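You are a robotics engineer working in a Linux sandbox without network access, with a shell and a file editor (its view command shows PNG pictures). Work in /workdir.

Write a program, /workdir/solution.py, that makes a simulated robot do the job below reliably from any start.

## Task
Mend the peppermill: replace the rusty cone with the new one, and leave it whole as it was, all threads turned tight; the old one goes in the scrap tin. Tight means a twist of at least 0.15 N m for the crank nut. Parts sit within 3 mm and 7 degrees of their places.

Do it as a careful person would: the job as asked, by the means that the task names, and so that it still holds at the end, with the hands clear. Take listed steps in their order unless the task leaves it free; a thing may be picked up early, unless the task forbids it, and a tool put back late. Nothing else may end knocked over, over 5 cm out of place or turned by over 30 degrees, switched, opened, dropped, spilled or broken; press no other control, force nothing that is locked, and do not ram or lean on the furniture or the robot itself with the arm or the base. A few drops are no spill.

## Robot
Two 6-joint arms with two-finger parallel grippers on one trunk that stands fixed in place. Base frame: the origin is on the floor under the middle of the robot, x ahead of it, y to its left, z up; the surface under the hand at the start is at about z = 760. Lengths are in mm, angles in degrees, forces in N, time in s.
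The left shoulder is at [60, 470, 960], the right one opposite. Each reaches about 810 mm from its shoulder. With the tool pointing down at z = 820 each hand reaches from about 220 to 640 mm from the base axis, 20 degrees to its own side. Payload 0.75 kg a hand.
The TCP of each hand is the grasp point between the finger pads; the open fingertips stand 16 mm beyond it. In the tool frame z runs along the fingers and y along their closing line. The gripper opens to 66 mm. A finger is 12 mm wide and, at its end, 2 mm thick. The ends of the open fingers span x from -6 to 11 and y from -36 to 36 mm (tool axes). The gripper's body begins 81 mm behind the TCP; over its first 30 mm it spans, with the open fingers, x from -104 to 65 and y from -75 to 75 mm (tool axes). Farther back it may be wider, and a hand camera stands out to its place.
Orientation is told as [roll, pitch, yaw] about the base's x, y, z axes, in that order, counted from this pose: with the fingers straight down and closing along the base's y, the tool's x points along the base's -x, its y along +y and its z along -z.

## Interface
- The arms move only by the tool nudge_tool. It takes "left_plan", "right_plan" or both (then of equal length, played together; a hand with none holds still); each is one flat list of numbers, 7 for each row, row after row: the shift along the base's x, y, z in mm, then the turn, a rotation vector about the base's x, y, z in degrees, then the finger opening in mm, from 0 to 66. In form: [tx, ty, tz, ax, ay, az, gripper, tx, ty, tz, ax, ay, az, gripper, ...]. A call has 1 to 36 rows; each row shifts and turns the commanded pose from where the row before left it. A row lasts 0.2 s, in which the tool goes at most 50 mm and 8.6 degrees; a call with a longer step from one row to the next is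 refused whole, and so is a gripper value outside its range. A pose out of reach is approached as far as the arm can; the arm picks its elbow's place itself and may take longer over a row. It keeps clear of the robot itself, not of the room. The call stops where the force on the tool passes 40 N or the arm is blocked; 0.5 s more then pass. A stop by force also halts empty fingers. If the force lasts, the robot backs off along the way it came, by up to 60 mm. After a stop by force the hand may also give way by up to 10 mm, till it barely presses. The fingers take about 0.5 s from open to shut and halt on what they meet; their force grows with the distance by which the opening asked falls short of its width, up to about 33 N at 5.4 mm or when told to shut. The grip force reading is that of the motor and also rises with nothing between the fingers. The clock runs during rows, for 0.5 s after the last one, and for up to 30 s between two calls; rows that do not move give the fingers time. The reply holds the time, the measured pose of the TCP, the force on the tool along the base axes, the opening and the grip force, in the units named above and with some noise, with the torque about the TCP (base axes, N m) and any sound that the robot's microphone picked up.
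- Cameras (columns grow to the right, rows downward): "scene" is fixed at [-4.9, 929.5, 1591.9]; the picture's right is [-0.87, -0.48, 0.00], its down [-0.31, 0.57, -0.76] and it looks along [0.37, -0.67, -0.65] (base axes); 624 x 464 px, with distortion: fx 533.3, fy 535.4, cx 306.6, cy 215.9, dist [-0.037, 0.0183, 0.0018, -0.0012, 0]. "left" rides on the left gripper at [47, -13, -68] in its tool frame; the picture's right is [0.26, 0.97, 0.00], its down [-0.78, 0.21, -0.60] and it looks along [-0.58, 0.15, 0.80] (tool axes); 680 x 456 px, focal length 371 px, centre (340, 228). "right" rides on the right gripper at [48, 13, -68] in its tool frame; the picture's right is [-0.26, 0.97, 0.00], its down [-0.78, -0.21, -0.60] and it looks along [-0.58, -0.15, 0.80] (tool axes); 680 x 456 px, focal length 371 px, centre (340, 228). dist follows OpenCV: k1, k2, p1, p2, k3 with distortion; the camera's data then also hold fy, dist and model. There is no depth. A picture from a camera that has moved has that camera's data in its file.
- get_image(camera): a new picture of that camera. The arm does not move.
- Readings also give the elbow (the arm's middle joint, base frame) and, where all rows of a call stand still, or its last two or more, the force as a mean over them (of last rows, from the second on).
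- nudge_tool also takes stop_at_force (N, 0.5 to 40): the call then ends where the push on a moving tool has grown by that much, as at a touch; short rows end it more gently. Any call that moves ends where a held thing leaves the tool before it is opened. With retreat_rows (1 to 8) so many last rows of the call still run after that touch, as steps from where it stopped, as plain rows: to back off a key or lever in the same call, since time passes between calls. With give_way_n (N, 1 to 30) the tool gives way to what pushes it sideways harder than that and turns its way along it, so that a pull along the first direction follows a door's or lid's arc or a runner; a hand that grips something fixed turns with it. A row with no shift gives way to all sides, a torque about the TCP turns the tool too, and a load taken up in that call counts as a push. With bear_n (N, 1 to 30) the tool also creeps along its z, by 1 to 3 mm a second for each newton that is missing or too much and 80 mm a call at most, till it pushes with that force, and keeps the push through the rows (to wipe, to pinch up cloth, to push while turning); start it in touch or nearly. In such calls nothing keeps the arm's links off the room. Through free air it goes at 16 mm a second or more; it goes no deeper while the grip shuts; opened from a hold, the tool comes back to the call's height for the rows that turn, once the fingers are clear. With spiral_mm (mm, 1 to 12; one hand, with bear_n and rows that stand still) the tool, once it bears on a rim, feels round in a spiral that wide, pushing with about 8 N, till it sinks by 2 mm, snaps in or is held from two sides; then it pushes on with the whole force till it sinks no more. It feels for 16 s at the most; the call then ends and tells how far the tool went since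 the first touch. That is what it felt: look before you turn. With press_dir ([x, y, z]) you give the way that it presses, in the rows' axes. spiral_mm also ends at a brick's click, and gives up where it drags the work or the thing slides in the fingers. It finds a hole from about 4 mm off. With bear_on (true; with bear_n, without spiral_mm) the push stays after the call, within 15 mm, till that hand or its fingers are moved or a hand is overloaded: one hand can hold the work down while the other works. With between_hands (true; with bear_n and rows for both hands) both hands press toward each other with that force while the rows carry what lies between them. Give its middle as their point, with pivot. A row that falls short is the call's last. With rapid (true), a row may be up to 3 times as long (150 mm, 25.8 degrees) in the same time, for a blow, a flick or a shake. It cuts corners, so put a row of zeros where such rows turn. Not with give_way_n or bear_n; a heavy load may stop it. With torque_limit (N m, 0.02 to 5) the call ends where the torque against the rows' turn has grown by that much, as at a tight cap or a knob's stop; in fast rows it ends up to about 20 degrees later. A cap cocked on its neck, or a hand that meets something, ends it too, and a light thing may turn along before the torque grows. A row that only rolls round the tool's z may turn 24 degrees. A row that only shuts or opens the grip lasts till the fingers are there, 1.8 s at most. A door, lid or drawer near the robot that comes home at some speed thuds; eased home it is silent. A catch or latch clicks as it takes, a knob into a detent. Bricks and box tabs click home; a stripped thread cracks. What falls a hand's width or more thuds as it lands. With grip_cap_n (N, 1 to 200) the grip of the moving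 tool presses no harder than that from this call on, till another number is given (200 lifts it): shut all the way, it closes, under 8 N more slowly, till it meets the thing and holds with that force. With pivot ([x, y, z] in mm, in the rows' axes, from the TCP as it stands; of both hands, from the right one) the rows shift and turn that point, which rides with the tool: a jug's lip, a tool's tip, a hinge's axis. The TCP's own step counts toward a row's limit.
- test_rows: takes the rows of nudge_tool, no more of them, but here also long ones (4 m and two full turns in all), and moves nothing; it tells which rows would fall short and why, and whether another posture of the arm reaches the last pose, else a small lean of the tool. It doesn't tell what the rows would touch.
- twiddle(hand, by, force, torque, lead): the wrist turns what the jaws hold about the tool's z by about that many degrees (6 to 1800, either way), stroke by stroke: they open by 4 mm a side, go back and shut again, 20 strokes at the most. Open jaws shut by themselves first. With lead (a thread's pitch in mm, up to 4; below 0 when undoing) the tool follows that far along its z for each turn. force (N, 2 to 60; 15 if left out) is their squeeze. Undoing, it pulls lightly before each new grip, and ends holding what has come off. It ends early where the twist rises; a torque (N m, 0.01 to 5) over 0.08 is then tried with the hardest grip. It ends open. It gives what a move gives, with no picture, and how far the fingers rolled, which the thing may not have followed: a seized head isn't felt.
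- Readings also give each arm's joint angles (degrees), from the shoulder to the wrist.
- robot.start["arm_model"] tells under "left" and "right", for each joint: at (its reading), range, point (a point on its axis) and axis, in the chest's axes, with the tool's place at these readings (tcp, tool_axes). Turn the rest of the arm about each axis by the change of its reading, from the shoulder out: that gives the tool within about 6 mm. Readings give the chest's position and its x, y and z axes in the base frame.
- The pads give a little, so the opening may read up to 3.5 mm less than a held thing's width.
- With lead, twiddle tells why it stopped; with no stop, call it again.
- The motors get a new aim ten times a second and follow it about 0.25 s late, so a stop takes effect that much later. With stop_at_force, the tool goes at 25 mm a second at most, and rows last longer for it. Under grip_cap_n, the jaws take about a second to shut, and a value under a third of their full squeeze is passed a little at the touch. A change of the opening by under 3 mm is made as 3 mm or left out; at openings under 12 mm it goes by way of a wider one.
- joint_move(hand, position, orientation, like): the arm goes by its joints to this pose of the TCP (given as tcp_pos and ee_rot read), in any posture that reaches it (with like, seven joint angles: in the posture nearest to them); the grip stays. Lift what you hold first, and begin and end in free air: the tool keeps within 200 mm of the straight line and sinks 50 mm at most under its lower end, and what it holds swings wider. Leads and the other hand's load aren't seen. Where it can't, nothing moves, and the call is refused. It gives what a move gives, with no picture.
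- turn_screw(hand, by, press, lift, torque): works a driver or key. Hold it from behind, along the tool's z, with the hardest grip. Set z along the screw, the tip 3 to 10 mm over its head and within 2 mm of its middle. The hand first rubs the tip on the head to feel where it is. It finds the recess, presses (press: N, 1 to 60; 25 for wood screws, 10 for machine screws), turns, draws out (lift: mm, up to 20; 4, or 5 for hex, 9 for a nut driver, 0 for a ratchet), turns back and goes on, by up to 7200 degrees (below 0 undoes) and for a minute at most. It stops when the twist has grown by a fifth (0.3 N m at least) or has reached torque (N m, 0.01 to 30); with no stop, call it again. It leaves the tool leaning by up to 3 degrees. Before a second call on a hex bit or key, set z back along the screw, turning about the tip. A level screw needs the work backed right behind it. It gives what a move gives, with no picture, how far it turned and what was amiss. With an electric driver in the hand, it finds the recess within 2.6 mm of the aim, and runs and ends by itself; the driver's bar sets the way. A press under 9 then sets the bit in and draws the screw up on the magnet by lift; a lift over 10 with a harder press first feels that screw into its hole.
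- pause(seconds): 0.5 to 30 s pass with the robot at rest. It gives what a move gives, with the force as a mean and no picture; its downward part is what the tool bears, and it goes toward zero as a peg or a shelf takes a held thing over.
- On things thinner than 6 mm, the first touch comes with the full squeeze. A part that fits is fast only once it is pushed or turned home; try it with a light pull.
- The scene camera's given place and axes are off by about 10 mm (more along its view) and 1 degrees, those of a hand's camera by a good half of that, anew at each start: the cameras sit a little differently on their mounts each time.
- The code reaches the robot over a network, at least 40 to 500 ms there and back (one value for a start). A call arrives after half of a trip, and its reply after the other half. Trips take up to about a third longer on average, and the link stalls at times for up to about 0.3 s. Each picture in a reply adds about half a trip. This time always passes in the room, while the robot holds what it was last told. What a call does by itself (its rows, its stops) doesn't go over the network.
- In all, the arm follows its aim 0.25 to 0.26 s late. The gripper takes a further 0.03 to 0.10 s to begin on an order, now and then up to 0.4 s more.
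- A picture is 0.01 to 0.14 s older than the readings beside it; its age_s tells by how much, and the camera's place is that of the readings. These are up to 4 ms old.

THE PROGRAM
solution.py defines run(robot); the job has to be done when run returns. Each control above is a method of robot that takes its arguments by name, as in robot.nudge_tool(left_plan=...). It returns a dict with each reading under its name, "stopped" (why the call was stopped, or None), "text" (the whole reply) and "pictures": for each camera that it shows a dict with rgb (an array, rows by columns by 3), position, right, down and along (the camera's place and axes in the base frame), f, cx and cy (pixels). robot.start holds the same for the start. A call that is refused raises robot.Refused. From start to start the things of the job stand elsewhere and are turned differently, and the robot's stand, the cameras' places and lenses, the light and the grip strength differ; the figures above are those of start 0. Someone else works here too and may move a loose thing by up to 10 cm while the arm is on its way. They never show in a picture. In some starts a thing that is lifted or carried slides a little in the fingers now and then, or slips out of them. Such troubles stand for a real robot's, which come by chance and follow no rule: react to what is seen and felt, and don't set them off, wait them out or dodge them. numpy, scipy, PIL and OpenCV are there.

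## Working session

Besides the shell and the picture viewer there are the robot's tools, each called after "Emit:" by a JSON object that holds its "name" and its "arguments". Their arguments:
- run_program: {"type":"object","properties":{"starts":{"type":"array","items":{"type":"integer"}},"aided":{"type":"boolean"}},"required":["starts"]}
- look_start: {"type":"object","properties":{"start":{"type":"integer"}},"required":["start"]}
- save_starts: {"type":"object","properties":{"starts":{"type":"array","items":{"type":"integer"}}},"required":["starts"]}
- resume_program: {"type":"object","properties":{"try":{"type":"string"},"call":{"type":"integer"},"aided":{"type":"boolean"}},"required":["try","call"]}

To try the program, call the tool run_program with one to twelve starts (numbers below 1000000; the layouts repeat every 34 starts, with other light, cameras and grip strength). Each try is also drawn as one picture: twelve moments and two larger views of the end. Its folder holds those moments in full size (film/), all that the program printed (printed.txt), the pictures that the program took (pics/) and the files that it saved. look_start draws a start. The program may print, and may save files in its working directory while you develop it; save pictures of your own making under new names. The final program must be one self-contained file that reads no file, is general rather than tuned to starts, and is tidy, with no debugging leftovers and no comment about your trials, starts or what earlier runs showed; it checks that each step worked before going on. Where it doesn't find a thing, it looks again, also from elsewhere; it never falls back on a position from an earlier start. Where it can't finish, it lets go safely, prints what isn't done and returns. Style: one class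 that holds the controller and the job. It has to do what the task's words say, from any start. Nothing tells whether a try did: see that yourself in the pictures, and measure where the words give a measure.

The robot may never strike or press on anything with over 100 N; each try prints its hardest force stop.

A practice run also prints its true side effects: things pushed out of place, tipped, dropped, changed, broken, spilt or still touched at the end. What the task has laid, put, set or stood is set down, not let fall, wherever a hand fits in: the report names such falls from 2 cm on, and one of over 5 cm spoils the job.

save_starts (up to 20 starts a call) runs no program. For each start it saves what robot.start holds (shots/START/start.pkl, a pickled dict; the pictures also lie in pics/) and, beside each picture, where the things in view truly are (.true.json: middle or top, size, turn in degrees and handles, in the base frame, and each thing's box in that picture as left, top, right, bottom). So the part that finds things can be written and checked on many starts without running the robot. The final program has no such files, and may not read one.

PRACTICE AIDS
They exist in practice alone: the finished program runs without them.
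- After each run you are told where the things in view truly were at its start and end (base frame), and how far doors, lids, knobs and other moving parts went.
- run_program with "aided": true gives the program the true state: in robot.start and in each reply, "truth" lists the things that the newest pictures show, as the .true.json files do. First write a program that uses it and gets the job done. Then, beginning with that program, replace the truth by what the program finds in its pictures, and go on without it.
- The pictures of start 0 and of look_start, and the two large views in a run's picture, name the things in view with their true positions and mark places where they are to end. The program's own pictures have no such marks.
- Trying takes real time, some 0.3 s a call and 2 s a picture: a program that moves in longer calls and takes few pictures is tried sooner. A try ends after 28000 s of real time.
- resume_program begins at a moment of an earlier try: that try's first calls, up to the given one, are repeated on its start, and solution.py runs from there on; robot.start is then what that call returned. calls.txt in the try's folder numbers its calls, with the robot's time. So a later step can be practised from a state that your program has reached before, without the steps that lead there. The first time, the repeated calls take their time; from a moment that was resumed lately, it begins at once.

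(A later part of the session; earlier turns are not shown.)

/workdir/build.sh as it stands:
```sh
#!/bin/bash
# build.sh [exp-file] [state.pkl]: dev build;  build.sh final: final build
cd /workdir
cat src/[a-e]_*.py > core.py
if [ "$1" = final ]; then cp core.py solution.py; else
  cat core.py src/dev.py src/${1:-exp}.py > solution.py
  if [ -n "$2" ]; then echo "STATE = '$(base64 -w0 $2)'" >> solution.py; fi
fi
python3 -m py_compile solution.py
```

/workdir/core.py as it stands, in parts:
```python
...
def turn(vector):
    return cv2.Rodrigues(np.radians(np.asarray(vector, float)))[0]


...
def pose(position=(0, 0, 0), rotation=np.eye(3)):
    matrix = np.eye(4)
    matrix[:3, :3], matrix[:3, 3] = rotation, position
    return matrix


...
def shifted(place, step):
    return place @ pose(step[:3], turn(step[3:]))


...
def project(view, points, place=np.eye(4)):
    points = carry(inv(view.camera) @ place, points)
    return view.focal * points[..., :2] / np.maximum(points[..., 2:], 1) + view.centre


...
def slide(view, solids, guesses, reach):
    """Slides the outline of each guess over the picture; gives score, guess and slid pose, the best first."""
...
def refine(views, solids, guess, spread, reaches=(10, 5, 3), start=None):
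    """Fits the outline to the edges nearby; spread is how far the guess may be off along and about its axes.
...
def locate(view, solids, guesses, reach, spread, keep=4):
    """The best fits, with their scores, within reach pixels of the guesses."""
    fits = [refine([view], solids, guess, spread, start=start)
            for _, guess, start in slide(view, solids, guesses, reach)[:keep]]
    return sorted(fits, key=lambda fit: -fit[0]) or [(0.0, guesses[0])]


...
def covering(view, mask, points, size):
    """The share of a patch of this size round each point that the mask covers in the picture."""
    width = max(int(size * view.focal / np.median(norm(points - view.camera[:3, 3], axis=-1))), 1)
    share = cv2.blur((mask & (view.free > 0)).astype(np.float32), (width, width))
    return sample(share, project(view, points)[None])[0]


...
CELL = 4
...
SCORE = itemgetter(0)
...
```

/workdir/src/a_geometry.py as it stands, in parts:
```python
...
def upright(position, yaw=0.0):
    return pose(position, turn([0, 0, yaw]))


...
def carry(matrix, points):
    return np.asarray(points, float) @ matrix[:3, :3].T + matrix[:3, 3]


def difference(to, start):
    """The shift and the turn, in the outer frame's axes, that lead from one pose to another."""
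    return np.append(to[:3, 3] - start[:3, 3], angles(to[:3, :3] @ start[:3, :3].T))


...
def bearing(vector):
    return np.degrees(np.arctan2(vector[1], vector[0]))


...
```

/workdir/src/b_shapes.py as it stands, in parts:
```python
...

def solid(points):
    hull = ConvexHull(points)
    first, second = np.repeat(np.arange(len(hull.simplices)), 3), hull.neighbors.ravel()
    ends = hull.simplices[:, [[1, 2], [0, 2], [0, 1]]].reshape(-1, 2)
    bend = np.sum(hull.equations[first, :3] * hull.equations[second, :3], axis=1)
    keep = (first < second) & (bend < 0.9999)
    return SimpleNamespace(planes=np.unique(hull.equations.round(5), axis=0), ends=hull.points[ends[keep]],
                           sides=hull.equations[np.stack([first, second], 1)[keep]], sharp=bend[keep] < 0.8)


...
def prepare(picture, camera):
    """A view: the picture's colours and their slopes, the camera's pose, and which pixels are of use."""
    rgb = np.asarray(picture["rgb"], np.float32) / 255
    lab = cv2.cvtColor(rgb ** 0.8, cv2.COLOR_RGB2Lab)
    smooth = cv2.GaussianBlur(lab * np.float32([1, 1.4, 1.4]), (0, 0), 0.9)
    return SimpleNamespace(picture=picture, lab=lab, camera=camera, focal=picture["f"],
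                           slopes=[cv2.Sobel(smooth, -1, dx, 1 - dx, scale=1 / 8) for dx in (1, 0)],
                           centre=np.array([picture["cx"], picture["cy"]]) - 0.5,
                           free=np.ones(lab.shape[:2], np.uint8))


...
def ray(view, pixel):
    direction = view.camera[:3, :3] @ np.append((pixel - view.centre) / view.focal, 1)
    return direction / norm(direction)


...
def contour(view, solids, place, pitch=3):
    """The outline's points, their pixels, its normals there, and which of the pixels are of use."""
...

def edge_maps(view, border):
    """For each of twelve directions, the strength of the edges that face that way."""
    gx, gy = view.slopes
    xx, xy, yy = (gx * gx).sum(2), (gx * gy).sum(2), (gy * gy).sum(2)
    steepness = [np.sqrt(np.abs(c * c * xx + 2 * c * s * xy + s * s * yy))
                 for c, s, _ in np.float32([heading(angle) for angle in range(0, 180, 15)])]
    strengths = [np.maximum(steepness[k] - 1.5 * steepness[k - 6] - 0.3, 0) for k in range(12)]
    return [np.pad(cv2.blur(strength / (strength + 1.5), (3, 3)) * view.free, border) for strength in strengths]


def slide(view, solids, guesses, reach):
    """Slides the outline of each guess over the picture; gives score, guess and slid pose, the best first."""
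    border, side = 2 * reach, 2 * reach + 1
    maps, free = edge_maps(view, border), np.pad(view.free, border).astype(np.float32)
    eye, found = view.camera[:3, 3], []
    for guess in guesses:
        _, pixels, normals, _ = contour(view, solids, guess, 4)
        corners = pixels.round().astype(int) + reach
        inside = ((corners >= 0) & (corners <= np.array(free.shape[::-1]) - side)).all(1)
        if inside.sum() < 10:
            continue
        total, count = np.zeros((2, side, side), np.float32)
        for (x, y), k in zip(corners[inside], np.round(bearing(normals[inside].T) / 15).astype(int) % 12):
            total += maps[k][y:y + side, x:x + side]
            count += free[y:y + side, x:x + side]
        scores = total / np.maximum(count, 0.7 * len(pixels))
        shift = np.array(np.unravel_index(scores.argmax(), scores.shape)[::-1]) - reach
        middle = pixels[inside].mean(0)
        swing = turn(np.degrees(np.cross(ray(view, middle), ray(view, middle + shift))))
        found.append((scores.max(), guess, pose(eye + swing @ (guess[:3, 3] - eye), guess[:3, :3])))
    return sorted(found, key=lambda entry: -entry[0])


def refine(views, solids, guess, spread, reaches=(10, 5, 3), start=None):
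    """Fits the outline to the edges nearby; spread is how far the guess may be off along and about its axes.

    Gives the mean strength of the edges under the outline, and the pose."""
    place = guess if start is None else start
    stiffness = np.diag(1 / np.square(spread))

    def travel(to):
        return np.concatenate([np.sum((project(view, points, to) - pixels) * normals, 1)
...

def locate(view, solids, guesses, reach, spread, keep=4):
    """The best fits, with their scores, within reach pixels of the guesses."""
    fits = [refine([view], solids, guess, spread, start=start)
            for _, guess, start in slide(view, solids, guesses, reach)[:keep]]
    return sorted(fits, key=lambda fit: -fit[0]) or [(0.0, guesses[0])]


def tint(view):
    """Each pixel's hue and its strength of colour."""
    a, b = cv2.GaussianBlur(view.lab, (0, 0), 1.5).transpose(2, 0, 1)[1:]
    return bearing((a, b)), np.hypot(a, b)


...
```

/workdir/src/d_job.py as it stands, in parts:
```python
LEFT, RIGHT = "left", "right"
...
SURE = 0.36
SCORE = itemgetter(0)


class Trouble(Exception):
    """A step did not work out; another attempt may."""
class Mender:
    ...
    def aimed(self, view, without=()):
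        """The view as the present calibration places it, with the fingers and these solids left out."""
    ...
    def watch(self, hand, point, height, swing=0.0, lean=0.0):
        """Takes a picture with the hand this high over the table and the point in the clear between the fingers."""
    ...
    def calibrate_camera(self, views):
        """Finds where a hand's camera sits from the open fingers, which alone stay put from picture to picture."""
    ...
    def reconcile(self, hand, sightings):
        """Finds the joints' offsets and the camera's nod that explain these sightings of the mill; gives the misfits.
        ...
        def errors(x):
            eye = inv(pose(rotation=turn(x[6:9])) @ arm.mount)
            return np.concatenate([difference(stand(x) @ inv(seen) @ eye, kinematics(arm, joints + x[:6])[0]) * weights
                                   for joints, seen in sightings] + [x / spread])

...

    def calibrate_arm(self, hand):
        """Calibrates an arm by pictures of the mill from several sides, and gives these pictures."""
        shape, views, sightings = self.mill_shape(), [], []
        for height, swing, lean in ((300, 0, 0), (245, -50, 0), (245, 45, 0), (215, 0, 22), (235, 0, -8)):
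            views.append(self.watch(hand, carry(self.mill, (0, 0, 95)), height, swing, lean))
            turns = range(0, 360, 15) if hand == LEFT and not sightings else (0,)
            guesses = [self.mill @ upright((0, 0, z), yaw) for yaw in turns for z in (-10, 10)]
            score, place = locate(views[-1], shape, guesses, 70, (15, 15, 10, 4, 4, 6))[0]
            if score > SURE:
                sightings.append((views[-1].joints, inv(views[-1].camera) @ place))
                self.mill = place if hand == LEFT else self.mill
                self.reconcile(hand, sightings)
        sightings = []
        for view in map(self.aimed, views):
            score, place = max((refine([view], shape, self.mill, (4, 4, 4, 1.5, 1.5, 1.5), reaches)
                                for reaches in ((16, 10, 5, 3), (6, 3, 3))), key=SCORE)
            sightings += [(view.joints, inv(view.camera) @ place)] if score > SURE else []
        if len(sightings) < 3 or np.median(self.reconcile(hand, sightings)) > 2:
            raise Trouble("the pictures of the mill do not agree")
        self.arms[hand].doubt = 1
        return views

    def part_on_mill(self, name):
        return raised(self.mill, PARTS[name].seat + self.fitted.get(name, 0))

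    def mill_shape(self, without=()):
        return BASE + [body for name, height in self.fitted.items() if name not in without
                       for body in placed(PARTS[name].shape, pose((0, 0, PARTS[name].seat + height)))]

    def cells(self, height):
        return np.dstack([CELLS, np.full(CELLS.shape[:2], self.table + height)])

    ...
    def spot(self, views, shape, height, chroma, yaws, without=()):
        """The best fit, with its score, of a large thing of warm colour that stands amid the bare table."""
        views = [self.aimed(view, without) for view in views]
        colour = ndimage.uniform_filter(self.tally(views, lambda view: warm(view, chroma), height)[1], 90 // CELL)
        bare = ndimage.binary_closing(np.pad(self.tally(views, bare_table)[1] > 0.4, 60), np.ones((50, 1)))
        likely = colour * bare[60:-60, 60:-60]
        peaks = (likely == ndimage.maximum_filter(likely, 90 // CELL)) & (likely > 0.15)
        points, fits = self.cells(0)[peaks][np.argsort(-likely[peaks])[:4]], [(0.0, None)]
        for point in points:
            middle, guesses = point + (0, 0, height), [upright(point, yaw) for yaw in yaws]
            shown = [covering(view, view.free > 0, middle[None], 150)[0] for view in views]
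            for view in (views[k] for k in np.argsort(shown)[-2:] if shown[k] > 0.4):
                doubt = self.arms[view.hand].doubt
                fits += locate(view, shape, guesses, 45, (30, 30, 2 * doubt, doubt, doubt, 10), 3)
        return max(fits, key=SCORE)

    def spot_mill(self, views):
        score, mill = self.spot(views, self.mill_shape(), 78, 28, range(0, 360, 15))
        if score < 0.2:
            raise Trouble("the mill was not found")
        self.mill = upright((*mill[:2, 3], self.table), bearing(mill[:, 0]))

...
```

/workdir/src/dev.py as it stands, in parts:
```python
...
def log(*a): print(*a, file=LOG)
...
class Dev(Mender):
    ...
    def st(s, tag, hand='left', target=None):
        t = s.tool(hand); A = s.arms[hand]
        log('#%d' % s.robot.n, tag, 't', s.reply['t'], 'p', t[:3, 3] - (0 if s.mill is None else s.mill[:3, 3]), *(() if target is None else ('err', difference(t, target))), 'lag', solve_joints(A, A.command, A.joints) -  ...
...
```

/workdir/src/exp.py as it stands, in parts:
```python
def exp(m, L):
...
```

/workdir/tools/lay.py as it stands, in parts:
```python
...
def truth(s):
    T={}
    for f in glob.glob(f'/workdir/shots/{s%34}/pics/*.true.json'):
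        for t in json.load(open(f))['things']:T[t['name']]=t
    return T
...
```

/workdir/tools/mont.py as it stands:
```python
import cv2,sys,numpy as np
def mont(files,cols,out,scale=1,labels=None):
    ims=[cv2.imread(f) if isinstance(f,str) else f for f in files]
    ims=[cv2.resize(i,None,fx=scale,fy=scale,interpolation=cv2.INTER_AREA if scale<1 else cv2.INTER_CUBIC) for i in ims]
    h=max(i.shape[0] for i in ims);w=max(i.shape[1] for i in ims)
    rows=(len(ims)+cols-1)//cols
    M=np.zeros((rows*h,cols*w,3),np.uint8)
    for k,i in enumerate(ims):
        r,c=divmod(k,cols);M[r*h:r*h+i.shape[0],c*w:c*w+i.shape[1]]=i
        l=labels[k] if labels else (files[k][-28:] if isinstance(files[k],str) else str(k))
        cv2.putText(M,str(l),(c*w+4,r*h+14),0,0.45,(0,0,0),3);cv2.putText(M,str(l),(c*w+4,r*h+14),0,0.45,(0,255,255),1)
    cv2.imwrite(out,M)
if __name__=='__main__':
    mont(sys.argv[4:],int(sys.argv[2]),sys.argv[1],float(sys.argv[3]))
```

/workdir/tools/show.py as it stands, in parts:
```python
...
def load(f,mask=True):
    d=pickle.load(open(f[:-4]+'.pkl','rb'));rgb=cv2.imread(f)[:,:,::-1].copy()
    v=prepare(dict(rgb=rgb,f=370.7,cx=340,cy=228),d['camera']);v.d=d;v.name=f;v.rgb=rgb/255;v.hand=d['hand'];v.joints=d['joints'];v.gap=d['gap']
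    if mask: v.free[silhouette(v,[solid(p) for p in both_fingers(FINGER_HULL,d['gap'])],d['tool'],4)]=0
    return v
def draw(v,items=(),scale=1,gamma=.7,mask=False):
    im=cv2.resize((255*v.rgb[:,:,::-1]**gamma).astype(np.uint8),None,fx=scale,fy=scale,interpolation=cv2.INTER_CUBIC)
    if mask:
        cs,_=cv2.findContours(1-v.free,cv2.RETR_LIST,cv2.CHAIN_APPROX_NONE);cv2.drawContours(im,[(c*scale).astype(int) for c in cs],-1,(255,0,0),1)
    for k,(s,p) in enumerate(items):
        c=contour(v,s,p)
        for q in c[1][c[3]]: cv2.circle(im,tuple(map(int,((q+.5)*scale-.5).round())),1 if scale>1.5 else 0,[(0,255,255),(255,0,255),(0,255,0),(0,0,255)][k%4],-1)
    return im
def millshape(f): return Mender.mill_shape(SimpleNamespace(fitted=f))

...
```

Emit:
{"name": "run_program", "arguments": {"starts": [2,5,9,11], "aided": true}}

```text
start 2: the program crashed; ended at 111 s after 47 calls; force stops 0; side effects: none; picture: runs/013_start2/film.png
truly, at the start (base frame, mm): peppermill middle [469.0, 76.0, 851.0], turned -99.0 degrees; new cone middle [538.0, 358.0, 789.0], turned -33.0 degrees; brass hopper middle [475.0, 75.0, 868.0], turned -99.0 degrees; hopper lid middle [475.0, 75.0, 906.0], turned -99.0 degrees; mill crank middle [469.0, 42.0, 938.0], turned -99.0 degrees; crank nut middle [475.0, 75.0, 940.0], turned -99.0 degrees; scrap top [507.0, -222.0, 764.0], turned -91.0 degrees; scrap tin middle [507.0, -222.0, 772.0], turned -91.0 degrees; spares board middle [518.0, 311.0, 771.0], turned -72.0 degrees
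truly, at the end (base frame, mm): peppermill middle [469.0, 76.0, 851.0], turned -99.0 degrees; new cone middle [538.0, 358.0, 789.0], turned -33.0 degrees; brass hopper middle [475.0, 75.0, 868.0], turned -99.0 degrees; hopper lid middle [475.0, 75.0, 906.0], turned -99.0 degrees; mill crank middle [469.0, 42.0, 938.0], turned -99.0 degrees; crank nut middle [475.0, 75.0, 940.0], turned -99.0 degrees; scrap top [507.0, -222.0, 764.0], turned -91.0 degrees; scrap tin middle [507.0, -222.0, 772.0], turned -91.0 degrees; spares board middle [518.0, 311.0, 771.0], turned -72.0 degrees; peppermill leaflet middle [760.0, 59.0, 893.0], turned -87.0 degrees
Traceback (most recent call last):
  File "solution.py", line 911, in run
    try: exp(m, 'left')
         ~~~^^^^^^^^^^^
  File "solution.py", line 920, in exp
    m.survey()
    ~~~~~~~~^^
  File "solution.py", line 861, in survey
    self.spot_mill(swept)
    ~~~~~~~~~~~~~~^^^^^^^
  File "solution.py", line 828, in spot_mill
    raise Trouble("the mill was not found")
<run_path>.Trouble: the mill was not found

start 5: the program crashed; ended at 122 s after 57 calls; force stops 0; side effects: none; picture: runs/013_start5/film.png
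truly, at the start (base frame, mm): peppermill middle [389.0, 73.0, 851.0], turned -91.0 degrees; new cone middle [366.0, 365.0, 774.0], turned -82.0 degrees; brass hopper middle [395.0, 73.0, 868.0], turned -91.0 degrees; hopper lid middle [395.0, 73.0, 906.0], turned -91.0 degrees; mill crank middle [395.0, 39.0, 938.0], turned -91.0 degrees; crank nut middle [395.0, 73.0, 940.0], turned -91.0 degrees; scrap top [465.0, -162.0, 764.0], turned -102.0 degrees; scrap tin middle [465.0, -162.0, 772.0], turned -102.0 degrees; spares board middle [458.0, 363.0, 771.0], turned -80.0 degrees
truly, at the end (base frame, mm): peppermill middle [389.0, 73.0, 851.0], turned -91.0 degrees; new cone middle [366.0, 365.0, 774.0], turned -82.0 degrees; brass hopper middle [395.0, 73.0, 868.0], turned -91.0 degrees; hopper lid middle [395.0, 73.0, 906.0], turned -91.0 degrees; mill crank middle [395.0, 39.0, 938.0], turned -91.0 degrees; crank nut middle [395.0, 73.0, 940.0], turned -91.0 degrees; scrap top [465.0, -162.0, 764.0], turned -102.0 degrees; spares board middle [458.0, 363.0, 771.0], turned -80.0 degrees; scrap tin middle [465.0, -162.0, 772.0], turned -102.0 degrees; peppermill leaflet middle [712.0, 140.0, 893.0], turned -87.0 degrees
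Traceback (most recent call last):
  File "solution.py", line 911, in run
    try: exp(m, 'left')
         ~~~^^^^^^^^^^^
  File "solution.py", line 920, in exp
    m.survey()
    ~~~~~~~~^^
  File "solution.py", line 862, in survey
    views += swept + self.calibrate_arm(hand)
                     ~~~~~~~~~~~~~~~~~~^^^^^^
  File "solution.py", line 785, in calibrate_arm
    raise Trouble("the pictures of the mill do not agree")
<run_path>.Trouble: the pictures of the mill do not agree

start 9: the program crashed; ended at 142 s after 57 calls; force stops 0; side effects: none; picture: runs/013_start9/film.png
truly, at the start (base frame, mm): peppermill middle [426.0, 128.0, 851.0], turned -113.0 degrees; new cone middle [405.0, 375.0, 785.0], turned 58.0 degrees; brass hopper middle [432.0, 126.0, 868.0], turned -113.0 degrees; hopper lid middle [432.0, 126.0, 906.0], turned -113.0 degrees; mill crank middle [419.0, 95.0, 938.0], turned -113.0 degrees; crank nut middle [432.0, 126.0, 940.0], turned -113.0 degrees; scrap top [470.0, -204.0, 764.0], turned -81.0 degrees; spares board middle [458.0, 333.0, 771.0], turned -61.0 degrees; scrap tin middle [470.0, -204.0, 772.0], turned -81.0 degrees
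truly, at the end (base frame, mm): peppermill middle [426.0, 128.0, 851.0], turned -113.0 degrees; new cone middle [405.0, 375.0, 785.0], turned 58.0 degrees; brass hopper middle [432.0, 126.0, 868.0], turned -113.0 degrees; hopper lid middle [432.0, 126.0, 906.0], turned -113.0 degrees; mill crank middle [419.0, 95.0, 938.0], turned -113.0 degrees; crank nut middle [432.0, 126.0, 940.0], turned -113.0 degrees; scrap top [470.0, -204.0, 764.0], turned -81.0 degrees; spares board middle [458.0, 333.0, 771.0], turned -61.0 degrees; peppermill leaflet middle [705.0, 19.0, 893.0], turned -85.0 degrees; scrap tin middle [470.0, -204.0, 772.0], turned -81.0 degrees
Traceback (most recent call last):
  File "solution.py", line 911, in run
    try: exp(m, 'left')
         ~~~^^^^^^^^^^^
  File "solution.py", line 920, in exp
    m.survey()
    ~~~~~~~~^^
  File "solution.py", line 862, in survey
    views += swept + self.calibrate_arm(hand)
                     ~~~~~~~~~~~~~~~~~~^^^^^^
  File "solution.py", line 785, in calibrate_arm
    raise Trouble("the pictures of the mill do not agree")
<run_path>.Trouble: the pictures of the mill do not agree

start 11: the program crashed; ended at 150 s after 57 calls; force stops 0; side effects: none; picture: runs/013_start11/film.png
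truly, at the start (base frame, mm): peppermill middle [424.0, 123.0, 851.0], turned -70.0 degrees; new cone middle [466.0, 423.0, 784.0], turned -118.0 degrees; brass hopper middle [430.0, 126.0, 868.0], turned -70.0 degrees; hopper lid middle [430.0, 126.0, 906.0], turned -70.0 degrees; mill crank middle [442.0, 94.0, 938.0], turned -70.0 degrees; crank nut middle [430.0, 126.0, 940.0], turned -70.0 degrees; scrap top [484.0, -143.0, 764.0], turned -109.0 degrees; spares board middle [490.0, 364.0, 771.0], turned -67.0 degrees; scrap tin middle [484.0, -143.0, 772.0], turned -109.0 degrees
truly, at the end (base frame, mm): peppermill middle [424.0, 123.0, 851.0], turned -70.0 degrees; new cone middle [466.0, 423.0, 784.0], turned -118.0 degrees; brass hopper middle [430.0, 126.0, 868.0], turned -70.0 degrees; hopper lid middle [430.0, 126.0, 906.0], turned -70.0 degrees; mill crank middle [442.0, 94.0, 938.0], turned -70.0 degrees; crank nut middle [430.0, 126.0, 940.0], turned -70.0 degrees; spares board middle [490.0, 364.0, 771.0], turned -67.0 degrees; peppermill leaflet middle [767.0, 141.0, 893.0], turned -92.0 degrees; scrap tin middle [484.0, -143.0, 772.0], turned -109.0 degrees
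Traceback (most recent call last):
  File "solution.py", line 911, in run
    try: exp(m, 'left')
         ~~~^^^^^^^^^^^
  File "solution.py", line 920, in exp
    m.survey()
    ~~~~~~~~^^
  File "solution.py", line 862, in survey
    views += swept + self.calibrate_arm(hand)
                     ~~~~~~~~~~~~~~~~~~^^^^^^
  File "solution.py", line 785, in calibrate_arm
    raise Trouble("the pictures of the mill do not agree")
<run_path>.Trouble: the pictures of the mill do not agree
```

```bash
cd /workdir; for d in $(ls -d runs/* | tail -4); do echo "== $d"; cat $d/log.txt | cut -c1-220; done
```

```text
== runs/013_start11
calibrate_camera 0.3s 0.8558829259692763
spot 4.5s ('0.37', array([408.7, 112.1, 761.5]))
reconcile 0.1s [0.]
calibrate_camera 0.4s 0.8493681563700273
spot 4.8s ('0.31', array([210.7, 794.2, 763.9]))
calibrate_camera 0.2s 0.8493012642459241
spot 3.9s ('0.47', array([402.2, 109.9, 763.2]))
reconcile 0.2s [0.]
reconcile 0.4s [0.3 0.3]
reconcile 0.3s [0.8 0.5 2. ]
== runs/013_start2
calibrate_camera 0.3s 0.8744222893018855
spot 5.2s ('0.42', array([473.7,  79.6, 762.5]))
reconcile 0.1s [0.]
reconcile 0.3s [0.5 0.4]
reconcile 0.3s [0.6 0.8 1. ]
calibrate_camera 0.2s 0.8679080396325807
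spot 4.4s ('0.52', array([471.9,  66.6, 761.2]))
reconcile 0.1s [0.]
reconcile 0.2s [0.5 0.8]
calibrate_camera 0.2s 0.8683422639650634
spot 2.2s ('0.16', array([489.8,  61. , 761.7]))
== runs/013_start5
calibrate_camera 0.3s 0.8287500309391539
spot 4.7s ('0.40', array([404.7,  60.1, 763.6]))
reconcile 0.1s [0.]
reconcile 0.2s [1.6 2.6]
calibrate_camera 0.2s 0.8320375550169937
spot 4.3s ('0.50', array([431.5,  42.8, 764.4]))
calibrate_camera 0.2s 0.8243764497144063
spot 2.4s ('0.38', array([425.4,  54. , 768.3]))
reconcile 0.2s [0.]
== runs/013_start9
calibrate_camera 0.3s 0.840667735788333
spot 4.9s ('0.39', array([437.9, 154.2, 766.2]))
reconcile 0.2s [0.]
reconcile 0.2s [0.5 0.7]
calibrate_camera 0.2s 0.848735003804109
spot 3.7s ('0.41', array([443.1, 146. , 753. ]))
reconcile 0.1s [0.]
reconcile 0.2s [1.5 3. ]
calibrate_camera 0.2s 0.8306071442824702
spot 3.4s ('0.48', array([440.9, 146.6, 756.9]))
reconcile 0.1s [0.]
reconcile 0.1s [1.4 2.6]
```

```bash
cd /workdir; python3 - <<'E'
s=open('src/dev.py').read()
s=s.replace("""    try: exp(m, 'left')
""","""    try: exp(m, 'left')
    except Exception:
        import traceback; log(traceback.format_exc()[-900:]); print('EXC')
""")
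open('src/dev.py','w').write(s)
E
cat > /tmp/z.py <<'E'
import sys,time; sys.path.insert(0,'/workdir/tools')
from show import *
ims=[];sh=millshape(dict.fromkeys(["old cone", "hopper", "lid", "crank", "nut"], 0.0))
for s in (2,5):
    g=sorted(glob.glob(f'runs/013_start{s}/v*.png'))[4:9]
    for f in g:
        v=load(f);mill=v.d['mill']
        guesses = [mill @ upright((0, 0, z), yaw) for yaw in (0,) for z in (-10, 10)]
        sc,p=locate(v, sh, guesses, 70, (15, 15, 10, 4, 4, 6))[0]
        print(f,'%.2f'%sc,difference(p,mill),bearing(mill[:,0]))
        ims.append(draw(v,[(sh,mill),(sh,p)]))
mont(ims[:3]+ims[5:8],3,'v/a.png',.75)
E
rm -f v/a.png; python3 /tmp/z.py
```

```text
runs/013_start2/v013.png 0.45 [ -0.4  -10.99   3.47  -1.62   0.62  -0.1 ] -6.015901693205434
runs/013_start2/v015.png 0.23 [-11.01 -16.83  12.97   0.84   1.9   -0.81] -95.70970174674206
runs/013_start2/v017.png 0.54 [ -8.23 -13.73   0.87   0.05   0.23  -0.58] -95.70970174674206
runs/013_start2/v019.png 0.49 [ -4.81 -15.95  -1.51  -0.58   0.01   1.55] -97.87880637869247
runs/013_start2/v021.png 0.23 [ -7.2  -16.72  21.61  -0.98  -3.01   2.12] -98.41709089428599
runs/013_start5/v013.png 0.45 [ 6.86 -2.74  5.81 -1.49 -3.34 -1.  ] 1.8632670372715257
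runs/013_start5/v015.png 0.15 [ 33.82 -11.52  19.67   0.05   3.72  -0.68] -89.40336318527926
runs/013_start5/v017.png 0.17 [ 43.95 -10.73   4.41   1.58  -0.01   0.33] -89.40336318527926
runs/013_start5/v019.png 0.17 [27.25 -8.1  12.45  3.93  3.92 -1.71] -89.40336318527926
runs/013_start5/v021.png 0.40 [ 33.53 -12.79   4.36   0.03  -1.94   0.39] -89.40336318527926
```

View /workdir/v/a.png

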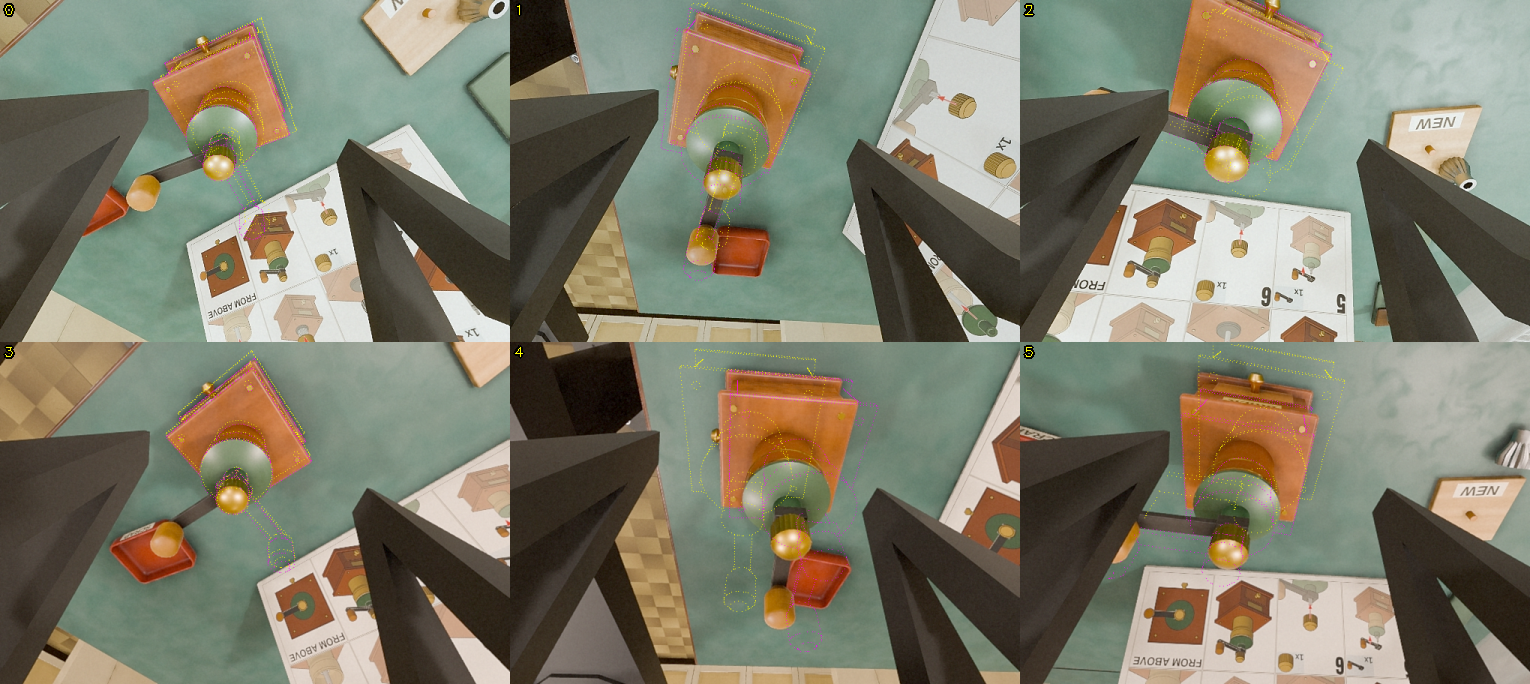

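```bash
cd /workdir; cat > /tmp/z.py <<'E'
import sys,time; sys.path.insert(0,'/workdir/tools')
from show import *
import core
sh=millshape(dict.fromkeys(["old cone", "hopper", "lid", "crank", "nut"], 0.0))
V=[]
for s in (2,5,9,11):
    g=sorted(glob.glob(f'runs/013_start{s}/v*.png'))
    for k in (5,6,7,8,23,24,25,26):
        if k<len(g) and s!=2 or k<9: V.append(load(g[k]))
sp=(15, 15, 10, 4, 4, 6)
def full(v,g,st):
    eye=v.camera[:3,3];a,b=g[:3,3]-eye,st[:3,3]-eye
    return pose(st[:3,3],turn(np.degrees(np.cross(a/norm(a),b/norm(b))))@g[:3,:3])
def A(v,m): return locate(v,sh,[m@upright((0,0,z)) for z in (-10,10)],70,sp)[0]
def B(v,m): return locate(v,sh,[m@upright((0,0,z),y) for z in (-16,-8,0,8,16) for y in (-4,0,4)],70,sp)[0]
def C(v,m):
    return max((refine([v],sh,g,sp,start=full(v,g,st)) for _,g,st in slide(v,sh,[m@upright((0,0,z),y) for z in (-16,-8,0,8,16) for y in (-4,0,4)],70)[:4]),key=SCORE)
def D(v,m):
    G=[m@upright((0,0,z)) for z in (-16,-8,0,8,16)]
    S=slide(v,sh,G,70)[:3]
    S=slide(v,sh,[p@upright((0,0,0),y) for _,g,st in S for p in (st,full(v,g,st)) for y in (-4,0,4)],20)[:3]
    return max((refine([v],sh,m,(40,40,15,4,4,6),(8,5,3),start=st) for _,g,st in S),key=SCORE)
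for f in (A,B,C,D):
    t=time.time();r=[f(v,v.d['mill'])[0] for v in V];print(f.__name__,'%.1fs'%((time.time()-t)/len(V)),' '.join('%2d'%(100*x) for x in r))
E
python3 /tmp/z.py
```

```text
A 0.2s 23 54 48 23 15 16 16 39 13 13 11 12 14 15 42 20 18 17 42 11 16 10 18 20 16 42 47 13
B 0.6s 22 54 48 30 13 11 16 14 29 18 12 35 12 14 41 37 23 50 51 24 12 10 17 20 18 42 47 20
C 0.6s 48 54 48 53 50 39 45 54 38 40 44 18 44 37 25 25 54 50 51 55 40 44 47 41 28 11 25 19
D 0.7s 56 54 48 53 51 35 45 53 33 51 44 48 28 37 43 46 41 50 51 31 41 21 47 25 42 41 47 44
```

```bash
cd /workdir; python3 - <<'E'
s=open('src/b_shapes.py').read()
i=s.index("def slide(");j=s.index("def refine(")
s=s[:i]+'''def slide(view, solids, guesses, reach):
    """Slides the outline of each guess over the picture; gives score, guess and the guess swung round the eye
    to where it fits best, the best first."""
    border, side = 2 * reach, 2 * reach + 1
    view.maps = view.maps or edge_maps(view)
    maps = [np.pad(strength * view.free, border) for strength in view.maps]
    free, eye, found = np.pad(view.free, border).astype(np.float32), view.camera[:3, 3], []
    for guess in guesses:
        _, pixels, normals, _ = contour(view, solids, guess, 4)
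        corners = pixels.round().astype(int) + reach
        inside = ((corners >= 0) & (corners <= np.array(free.shape[::-1]) - side)).all(1)
        if inside.sum() < 10:
            continue
        total, count = np.zeros((2, side, side), np.float32)
        for (x, y), k in zip(corners[inside], np.round(bearing(normals[inside].T) / 15).astype(int) % 12):
            total += maps[k][y:y + side, x:x + side]
            count += free[y:y + side, x:x + side]
        scores = total / np.maximum(count, 0.7 * len(pixels))
        shift = np.array(np.unravel_index(scores.argmax(), scores.shape)[::-1]) - reach
        middle = pixels[inside].mean(0)
        swing = turn(np.degrees(np.cross(ray(view, middle), ray(view, middle + shift))))
        found.append((scores.max(), guess, pose(eye - swing @ eye, swing) @ guess))
    return sorted(found, key=SCORE, reverse=True)


'''+s[j:]
i=s.index("def locate(");j=s.index("def tint(")
s=s[:i]+'''def locate(view, solids, guesses, reach, spread, keep=4):
    """The best fits, with their scores, within reach pixels of the guesses; either the thing or the camera's aim
    may be off."""
    starts = [(guess, start @ upright((0, 0, 0), yaw)) for _, guess, swung in slide(view, solids, guesses, reach)[:keep]
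              for start in (swung, pose(swung[:3, 3], guess[:3, :3])) for yaw in (-4, 0, 4)]
    origins = {id(start): guess for guess, start in starts}
    fits = [refine([view], solids, pose(swung[:3, 3], origins[id(start)][:3, :3]), spread, (8, 5, 3), swung)
            for _, start, swung in slide(view, solids, [start for _, start in starts], 16)[:keep + 1]]
    return sorted(fits, key=SCORE, reverse=True) or [(0.0, guesses[0])]


'''+s[j:]
s=s.replace("def edge_maps(view, border):","def edge_maps(view):")
s=s.replace("return [np.pad(cv2.blur(strength / (strength + 1.5), (3, 3)) * view.free, border) for strength in strengths]","return [cv2.blur(strength / (strength + 1.5), (3, 3)) for strength in strengths]")
s=s.replace("free=np.ones(lab.shape[:2], np.uint8))","free=np.ones(lab.shape[:2], np.uint8), maps=None)")
s=s.replace("def solid(points):","SCORE = itemgetter(0)\n\n\ndef solid(points):",1)
open('src/b_shapes.py','w').write(s)
s=open('src/d_job.py').read()
s=s.replace("SCORE = itemgetter(0)\n","")
i=s.index("    def calibrate_arm(");j=s.index("    def part_on_mill(")
s=s[:i]+'''    def calibrate_arm(self, hand):
        """Calibrates an arm by pictures of the mill from several sides, and gives these pictures."""
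        shape, views, fits = self.mill_shape(), [], {}

        def sight(index, turns=(0,)):
            view = self.aimed(views[index])
            guesses = [self.mill @ upright((0, 0, z), yaw) for yaw in turns for z in (-16, -8, 0, 8, 16)]
            score, place = max(locate(view, shape, guesses, 80, (15, 15, 10, 4, 4, 6))[0],
                               refine([view], shape, self.mill, (4, 4, 4, 1.5, 1.5, 1.5), (6, 3, 3)), key=SCORE)
            if score > max(SURE, fits.get(index, [0])[0]):
                fits[index] = score, view.joints, inv(view.camera) @ place
                self.mill = place if hand == LEFT else self.mill
                self.reconcile(hand, list(fits.values()))

        for height, swing, lean in ((300, 0, 0), (245, -50, 0), (245, 45, 0), (215, 0, 22), (235, 0, -8)):
            views.append(self.watch(hand, carry(self.mill, (0, 0, 95)), height, swing, lean))
            sight(len(views) - 1, (0, 90, 180, 270) if hand == LEFT and not fits else (0,))
        for index in list(range(len(views))) * 2:
            sight(index)
        if len(fits) < 4 or np.median(self.reconcile(hand, list(fits.values()))) > 1.5:
            raise Trouble("the pictures of the mill do not agree")
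        self.arms[hand].doubt = 1
        self.dbg = fits
        return views

'''+s[j:]
s=s.replace("for joints, seen in sightings]","for _, joints, seen in sightings]")
open('src/d_job.py','w').write(s)
E
./build.sh; cat > /tmp/z.py <<'E'
import sys,time; sys.path.insert(0,'/workdir/tools')
from show import *
from lay import truth
for s in (2,5,9,11):
    g=sorted(glob.glob(f'runs/013_start{s}/v*.png'))
    for k in (0,9,18):
        if k+9>len(g):continue
        m=Mender(SimpleNamespace(start=pickle.load(open(f'shots/{s}/start.pkl','rb'))));V=[load(f) for f in g[k:k+9]];t=time.time()
        try:
            m.calibrate_camera(V[:4]);m.spot_mill(V[:4]);t1=time.time();it=iter(V[4:]);m.watch=lambda *a:next(it);m.calibrate_arm('left')
            print(s,k,'%.0fs %.0fs'%(t1-t,time.time()-t1),np.array([m.dbg[i][0] if i in m.dbg else 0 for i in range(5)]),m.reconcile('left',list(m.dbg.values())),m.arms['left'].offsets,m.mill[:3,3]-truth(s)['brass hopper']['centre']+[0,0,108],'%.1f'%(bearing(m.mill[:,0])-truth(s)['brass hopper']['yaw']))
        except Trouble as e: print(s,k,e,m.mill is not None and m.mill[:3,3])
E
python3 /tmp/z.py
```

```text
2 0 6s 16s [0.53 0.57 0.55 0.49 0.53] [0.8  0.55 1.   0.95 0.39] [ 0.    0.44  0.05 -1.96 -0.05 -2.76] [ 3.82  3.87 -1.74] 0.4
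2 9 5s 17s [0.54 0.55 0.54 0.49 0.55] [0.85 0.85 0.83 0.98 0.45] [ 0.    0.42  0.07 -1.95 -0.06 -2.77] [ 3.76  4.11 -1.57] 0.4
5 0 6s 17s [0.53 0.52 0.53 0.46 0.  ] [0.97 1.21 0.84 0.63] [ 0.    0.51 -0.07  1.46  2.98 -2.05] [-12.73  -5.1   -2.02] -0.5
5 9 the pictures of the mill do not agree [380.73  70.44 763.23]
5 18 5s 19s [0.54 0.49 0.52 0.44 0.  ] [1.04 1.65 0.63 0.57] [ 0.    0.5   0.15  1.48  2.73 -2.04] [-12.77  -5.5   -2.85] -0.4
9 0 7s 19s [0.47 0.56 0.49 0.5  0.57] [0.81 1.3  0.63 1.68 0.41] [-0.    0.21 -0.47  2.95  0.45 -4.86] [-5.28 -8.23 -0.17] -0.4
9 9 6s 19s [0.5  0.54 0.49 0.5  0.56] [0.75 2.   0.7  1.77 0.41] [ 0.    0.2  -0.46  3.07  0.39 -4.83] [-5.51 -8.72 -0.21] -0.4
9 18 6s 19s [0.5  0.55 0.5  0.52 0.56] [0.77 1.49 0.69 1.5  0.36] [ 0.    0.29 -0.33  2.96  0.23 -4.84] [-5.32 -8.48 -1.47] -0.4
11 0 5s 18s [0.44 0.49 0.6  0.55 0.65] [0.8  6.35 0.27 0.57 1.32] [ 0.    0.34 -0.24 -6.1  -1.1   0.07] [16.16 16.15  0.31] 2.0
11 9 the pictures of the mill do not agree [405.19 117.59 760.  ]
11 18 5s 15s [0.54 0.51 0.6  0.56 0.65] [1.16 0.67 0.68 1.57 0.34] [ 0.    0.28 -0.54 -6.11 -0.78  0.09] [16.25 16.57  2.38] 2.0
```

```bash
cd /workdir; cat > /tmp/z.py <<'E'
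import sys,time; sys.path.insert(0,'/workdir/tools')
from show import *
from lay import truth
ims=[]
for s,k,idx in ((5,0,(4,)),(5,9,(0,2)),(11,9,(0,2)),(11,0,(1,))):
        g=sorted(glob.glob(f'runs/013_start{s}/v*.png'))
        m=Mender(SimpleNamespace(start=pickle.load(open(f'shots/{s}/start.pkl','rb'))));V=[load(f) for f in g[k:k+9]];t=time.time()
        try:
            m.calibrate_camera(V[:4]);m.spot_mill(V[:4]);t1=time.time();it=iter(V[4:]);m.watch=lambda *a:next(it);m.calibrate_arm('left')
        except Trouble as e: print(s,k,e,m.mill is not None and m.mill[:3,3],m.arms['left'].offsets)
        for i in idx:
            v=m.aimed(V[4+i]);print(refine([v],m.mill_shape(),m.mill,(4,4,4,1.5,1.5,1.5))[0]);ims.append(draw(v,[(m.mill_shape(),m.mill)]))
mont(ims,3,'v/a.png',.7)
E
rm v/a.png; python3 /tmp/z.py
```

```text
0.5398092194331664
5 9 the pictures of the mill do not agree [380.73  70.44 763.23] [-0.   -0.08  0.02  1.37  3.53 -1.7 ]
0.055244696557359065
0.0410418528067457
11 9 the pictures of the mill do not agree [405.19 117.59 760.  ] [0. 0. 0. 0. 0. 0.]
0.0
0.0
0.48301329818675703
```

View /workdir/v/a.png

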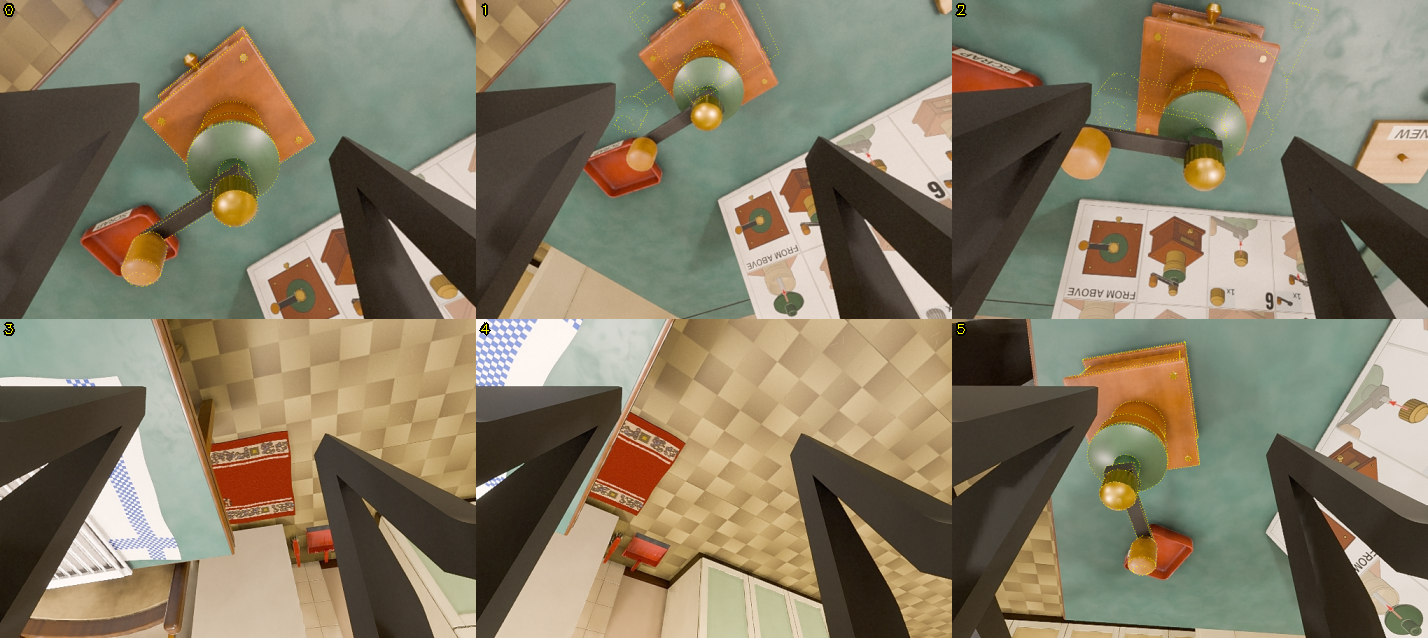

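```bash
cd /workdir; python3 - <<'E'
s=open('src/d_job.py').read()
i=s.index("        def sight(index");j=s.index("        if len(fits) < 4")
s=s[:i]+'''        def sight(index, turns, depths):
            view = self.aimed(views[index])
            found = [refine([view], shape, self.mill, (4, 4, 4, 1.5, 1.5, 1.5), reaches)
                     for reaches in ((12, 5, 3), (6, 3, 3)) if fits]
            if not found or max(found, key=SCORE)[0] < 0.47:
                guesses = [self.mill @ upright((0, 0, z), yaw) for yaw in turns for z in depths]
                found += locate(view, shape, guesses, 80, (15, 15, 10, 4, 4, 6))
            score, place = max(found, key=SCORE)
            if score > max(SURE, fits.get(index, [0])[0] - 0.02):
                fits[index] = score, view.joints, inv(view.camera) @ place
                self.mill = place if hand == LEFT else self.mill
                self.reconcile(hand, list(fits.values()))

        for height, swing, lean in ((300, 0, 0), (245, -50, 0), (245, 45, 0), (215, 0, 22), (235, 0, -8)):
            views.append(self.watch(hand, carry(self.mill, (0, 0, 95)), height, swing, lean))
            if hand == LEFT and not fits:
                sight(len(views) - 1, range(0, 360, 12), (-8, 8))
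            else:
                sight(len(views) - 1, (0,), (-16, -8, 0, 8, 16))
        for index in list(range(len(views))) * 2:
            sight(index, (0,), (-8, 0, 8))
'''+s[j:]
i=s.index("        points, fits = self.cells(0)[peaks]");j=s.index("    def spot_mill")
s=s[:i]+'''        fits = [(0.0, None)]
        for point in self.cells(0)[peaks & (likely > 0.5 * likely.max())][:6]:
            middle, guesses = point + (0, 0, height), [upright(point, yaw) for yaw in yaws]
            shown = [covering(view, view.free > 0, middle[None], 150)[0] for view in views]
            for view in (views[k] for k in np.argsort(shown)[-2:] if shown[k] > 0.4):
                doubt = self.arms[view.hand].doubt
                fits += locate(view, shape, guesses, 45, (30, 30, 2 * doubt, doubt, doubt, 10), 2)
        return max(fits, key=SCORE)

'''+s[j:]
s=s.replace("likely = colour * bare[60:-60, 60:-60]","likely = colour * ndimage.uniform_filter(bare[60:-60, 60:-60] * 1.0, 140 // CELL) ** 2")
open('src/d_job.py','w').write(s)
E
./build.sh; cat > /tmp/z.py <<'E'
import sys,time; sys.path.insert(0,'/workdir/tools')
from show import *
from lay import truth
for s in map(int,sys.argv[1:]):
    g=sorted(glob.glob(f'runs/013_start{s}/v*.png'))
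    for k in (0,9,18):
        if k+9>len(g) or (s,k)==(11,9):continue
        m=Mender(SimpleNamespace(start=pickle.load(open(f'shots/{s}/start.pkl','rb'))));V=[load(f) for f in g[k:k+9]];t=time.time()
        try:
            m.calibrate_camera(V[:4]);m.spot_mill(V[:4]);t1=time.time();it=iter(V[4:]);m.watch=lambda *a:next(it);m.calibrate_arm('left')
            print(s,k,'%.0fs %.0fs'%(t1-t,time.time()-t1),np.array([m.dbg[i][0] if i in m.dbg else 0 for i in range(5)]),m.reconcile('left',list(m.dbg.values())),m.arms['left'].offsets,m.mill[:3,3]-truth(s)['brass hopper']['centre']+[0,0,108],'%.1f'%(bearing(m.mill[:,0])-truth(s)['brass hopper']['yaw']))
        except Trouble as e: print(s,k,e,m.mill is not None and m.mill[:3,3])
E
export OMP_NUM_THREADS=1 OPENBLAS_NUM_THREADS=1; python3 /tmp/z.py 2 5 > /tmp/o1 & python3 /tmp/z.py 9 11; wait; cat /tmp/o1
```

```text
9 0 2s 20s [0.47 0.56 0.48 0.5  0.57] [0.82 1.3  0.61 1.68 0.41] [-0.    0.2  -0.48  2.96  0.46 -4.87] [-5.3  -8.25 -0.1 ] -0.4
9 9 2s 19s [0.49 0.54 0.49 0.5  0.56] [0.78 2.01 0.69 1.76 0.41] [ 0.    0.21 -0.45  3.08  0.38 -4.83] [-5.52 -8.75 -0.32] -0.4
9 18 3s 19s [0.5  0.55 0.5  0.51 0.56] [0.8  1.47 0.69 1.45 0.38] [ 0.    0.29 -0.32  2.96  0.23 -4.84] [-5.31 -8.48 -1.49] -0.4
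11 0 2s 20s [0.47 0.41 0.45 0.48 0.41] [0.93 0.61 0.37 1.62 0.56] [ 0.    0.26 -0.56 -6.17 -0.77  0.24] [16.62 16.55  2.76] 92.1
11 18 2s 19s [0.54 0.51 0.6  0.57 0.65] [1.18 0.7  0.65 1.52 0.36] [ 0.    0.27 -0.52 -6.11 -0.79  0.09] [16.22 16.54  2.28] 2.0
2 0 2s 19s [0.53 0.57 0.54 0.49 0.53] [0.81 0.57 0.98 0.96 0.39] [ 0.    0.43  0.04 -1.96 -0.05 -2.75] [ 3.83  3.89 -1.7 ] 0.4
2 9 2s 19s [0.54 0.55 0.54 0.49 0.56] [0.86 0.85 0.79 0.98 0.48] [ 0.    0.41  0.07 -1.96 -0.05 -2.76] [ 3.77  4.16 -1.5 ] 0.4
5 0 1s 18s [0.53 0.4  0.53 0.45 0.54] [1.05 6.8  1.04 0.83 0.94] [ 0.    0.59 -0.12  1.37  2.99 -2.03] [-12.57  -4.95  -2.31] -0.4
5 9 the pictures of the mill do not agree [382.06  68.34 758.63]
5 18 2s 16s [0.54 0.48 0.52 0.44 0.  ] [1.04 1.68 0.6  0.53] [ 0.    0.52  0.11  1.46  2.76 -1.99] [-12.64  -5.44  -2.82] -0.4
```

```bash
cd /workdir; cat > /tmp/mk.py <<'E'
import sys,time; sys.path.insert(0,'/workdir/tools')
from show import *
out=[]
for s,k in ((2,0),(5,0),(9,0),(11,18)):
    g=sorted(glob.glob(f'runs/013_start{s}/v*.png'))
    m=Mender(SimpleNamespace(start=pickle.load(open(f'shots/{s}/start.pkl','rb'))));V=[load(f) for f in g[k:k+9]]
    m.calibrate_camera(V[:4]);m.spot_mill(V[:4]);it=iter(V[4:]);m.watch=lambda *a:next(it);m.calibrate_arm('left')
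    out.append(({k:v for k,v in m.__dict__.items() if k in('arms','mill','table')},s,g[k+4:k+9]))
pickle.dump(out,open('/tmp/bench.pkl','wb'))
E
python3 /tmp/mk.py
cat > /tmp/z.py <<'E'
import sys,time; sys.path.insert(0,'/workdir/tools')
from show import *
import core
def shake(view, solids, start, spread, N=1200):
    points, pixels, normals, usable = contour(view, solids, start, 6)
    points, normals = points[usable], normals[usable]
    if len(points)<8: return start
    middle, bins = points.mean(0), np.round(bearing(normals.T) / 15).astype(int) % 12
    elite, random = np.zeros((1, 6)), np.random.default_rng(0)
    if not hasattr(view,'wide'):
        view.wide={w:np.array([cv2.blur(cv2.dilate(s*view.free,np.ones((w,w))),(w,w)) for s in view.maps]) for w in (7,5,3,1)}
    for w, share in ((7, 1), (5, .5), (3, .25), (1, .12)):
        steps = elite[random.integers(len(elite), size=N)] + random.normal(size=(N, 6)) * spread * share
        moved = points + steps[:, None, :3] + np.cross(np.radians(steps[:, None, 3:]), points - middle)
        x, y = np.moveaxis(project(view, moved, start).round().astype(int).clip(0, (679,455)), -1, 0)
        elite = steps[np.argsort(-view.wide[w][bins, y, x].mean(1))[:15]]
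    return start @ pose(middle) @ shifted(np.eye(4), elite[0]) @ pose(-middle)
sp=(15,15,10,4,4,6)
def old(v,sh,m): return locate(v,sh,[m@upright((0,0,z)) for z in (-16,-8,0,8,16)],80,sp)[0]
def new(v,sh,m,keep=2,S=(3,3,6,3.5,3.5,3)):
    return max((refine([v],sh,pose(p[:3,3],g[:3,:3]),sp,(6,3,3),p) for _,g,st in slide(v,sh,[m@upright((0,0,z)) for z in (-12,0,12)],80)[:keep] for p in [shake(v,sh,st,np.array(S))]),key=SCORE)
def new3(v,sh,m): return new(v,sh,m,3,(4,4,8,5,5,4))
res={}
for d,s,fs in pickle.load(open('/tmp/bench.pkl','rb')):
    m=Mender(SimpleNamespace(start=pickle.load(open(f'shots/{s}/start.pkl','rb'))));m.__dict__.update(d);sh=m.mill_shape();A=m.arms['left'];off=A.offsets.copy();rng=np.random.default_rng(s)
    for f in fs:
        raw=load(f);raw.maps=edge_maps(raw);A.offsets=off;v=m.aimed(raw);ref=max(refine([v],sh,m.mill,(4,4,4,1.5,1.5,1.5),r)[0] for r in((12,5,3),(6,3,3)))
        for t in range(3):
            A.offsets=off+rng.normal(size=6)*[.5,.5,.5,3,2.5,3];v=m.aimed(raw);g=shifted(m.mill,rng.normal(size=6)*[8,8,3,0,0,3])
            for fn in (old,new,new3)[int(sys.argv[1])::2]:
                t0=time.time();res.setdefault(fn.__name__,[]).append((fn(v,sh,g)[0]>ref-.04,time.time()-t0))
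for k,r in res.items():print(k,np.mean(r,0))
E
export OMP_NUM_THREADS=1 OPENBLAS_NUM_THREADS=1; python3 /tmp/z.py 0 > /tmp/o1 & python3 /tmp/z.py 1; wait; cat /tmp/o1
```

```text
new [1.   0.48]
old [0.92 0.78]
new3 [1.   0.68]
```

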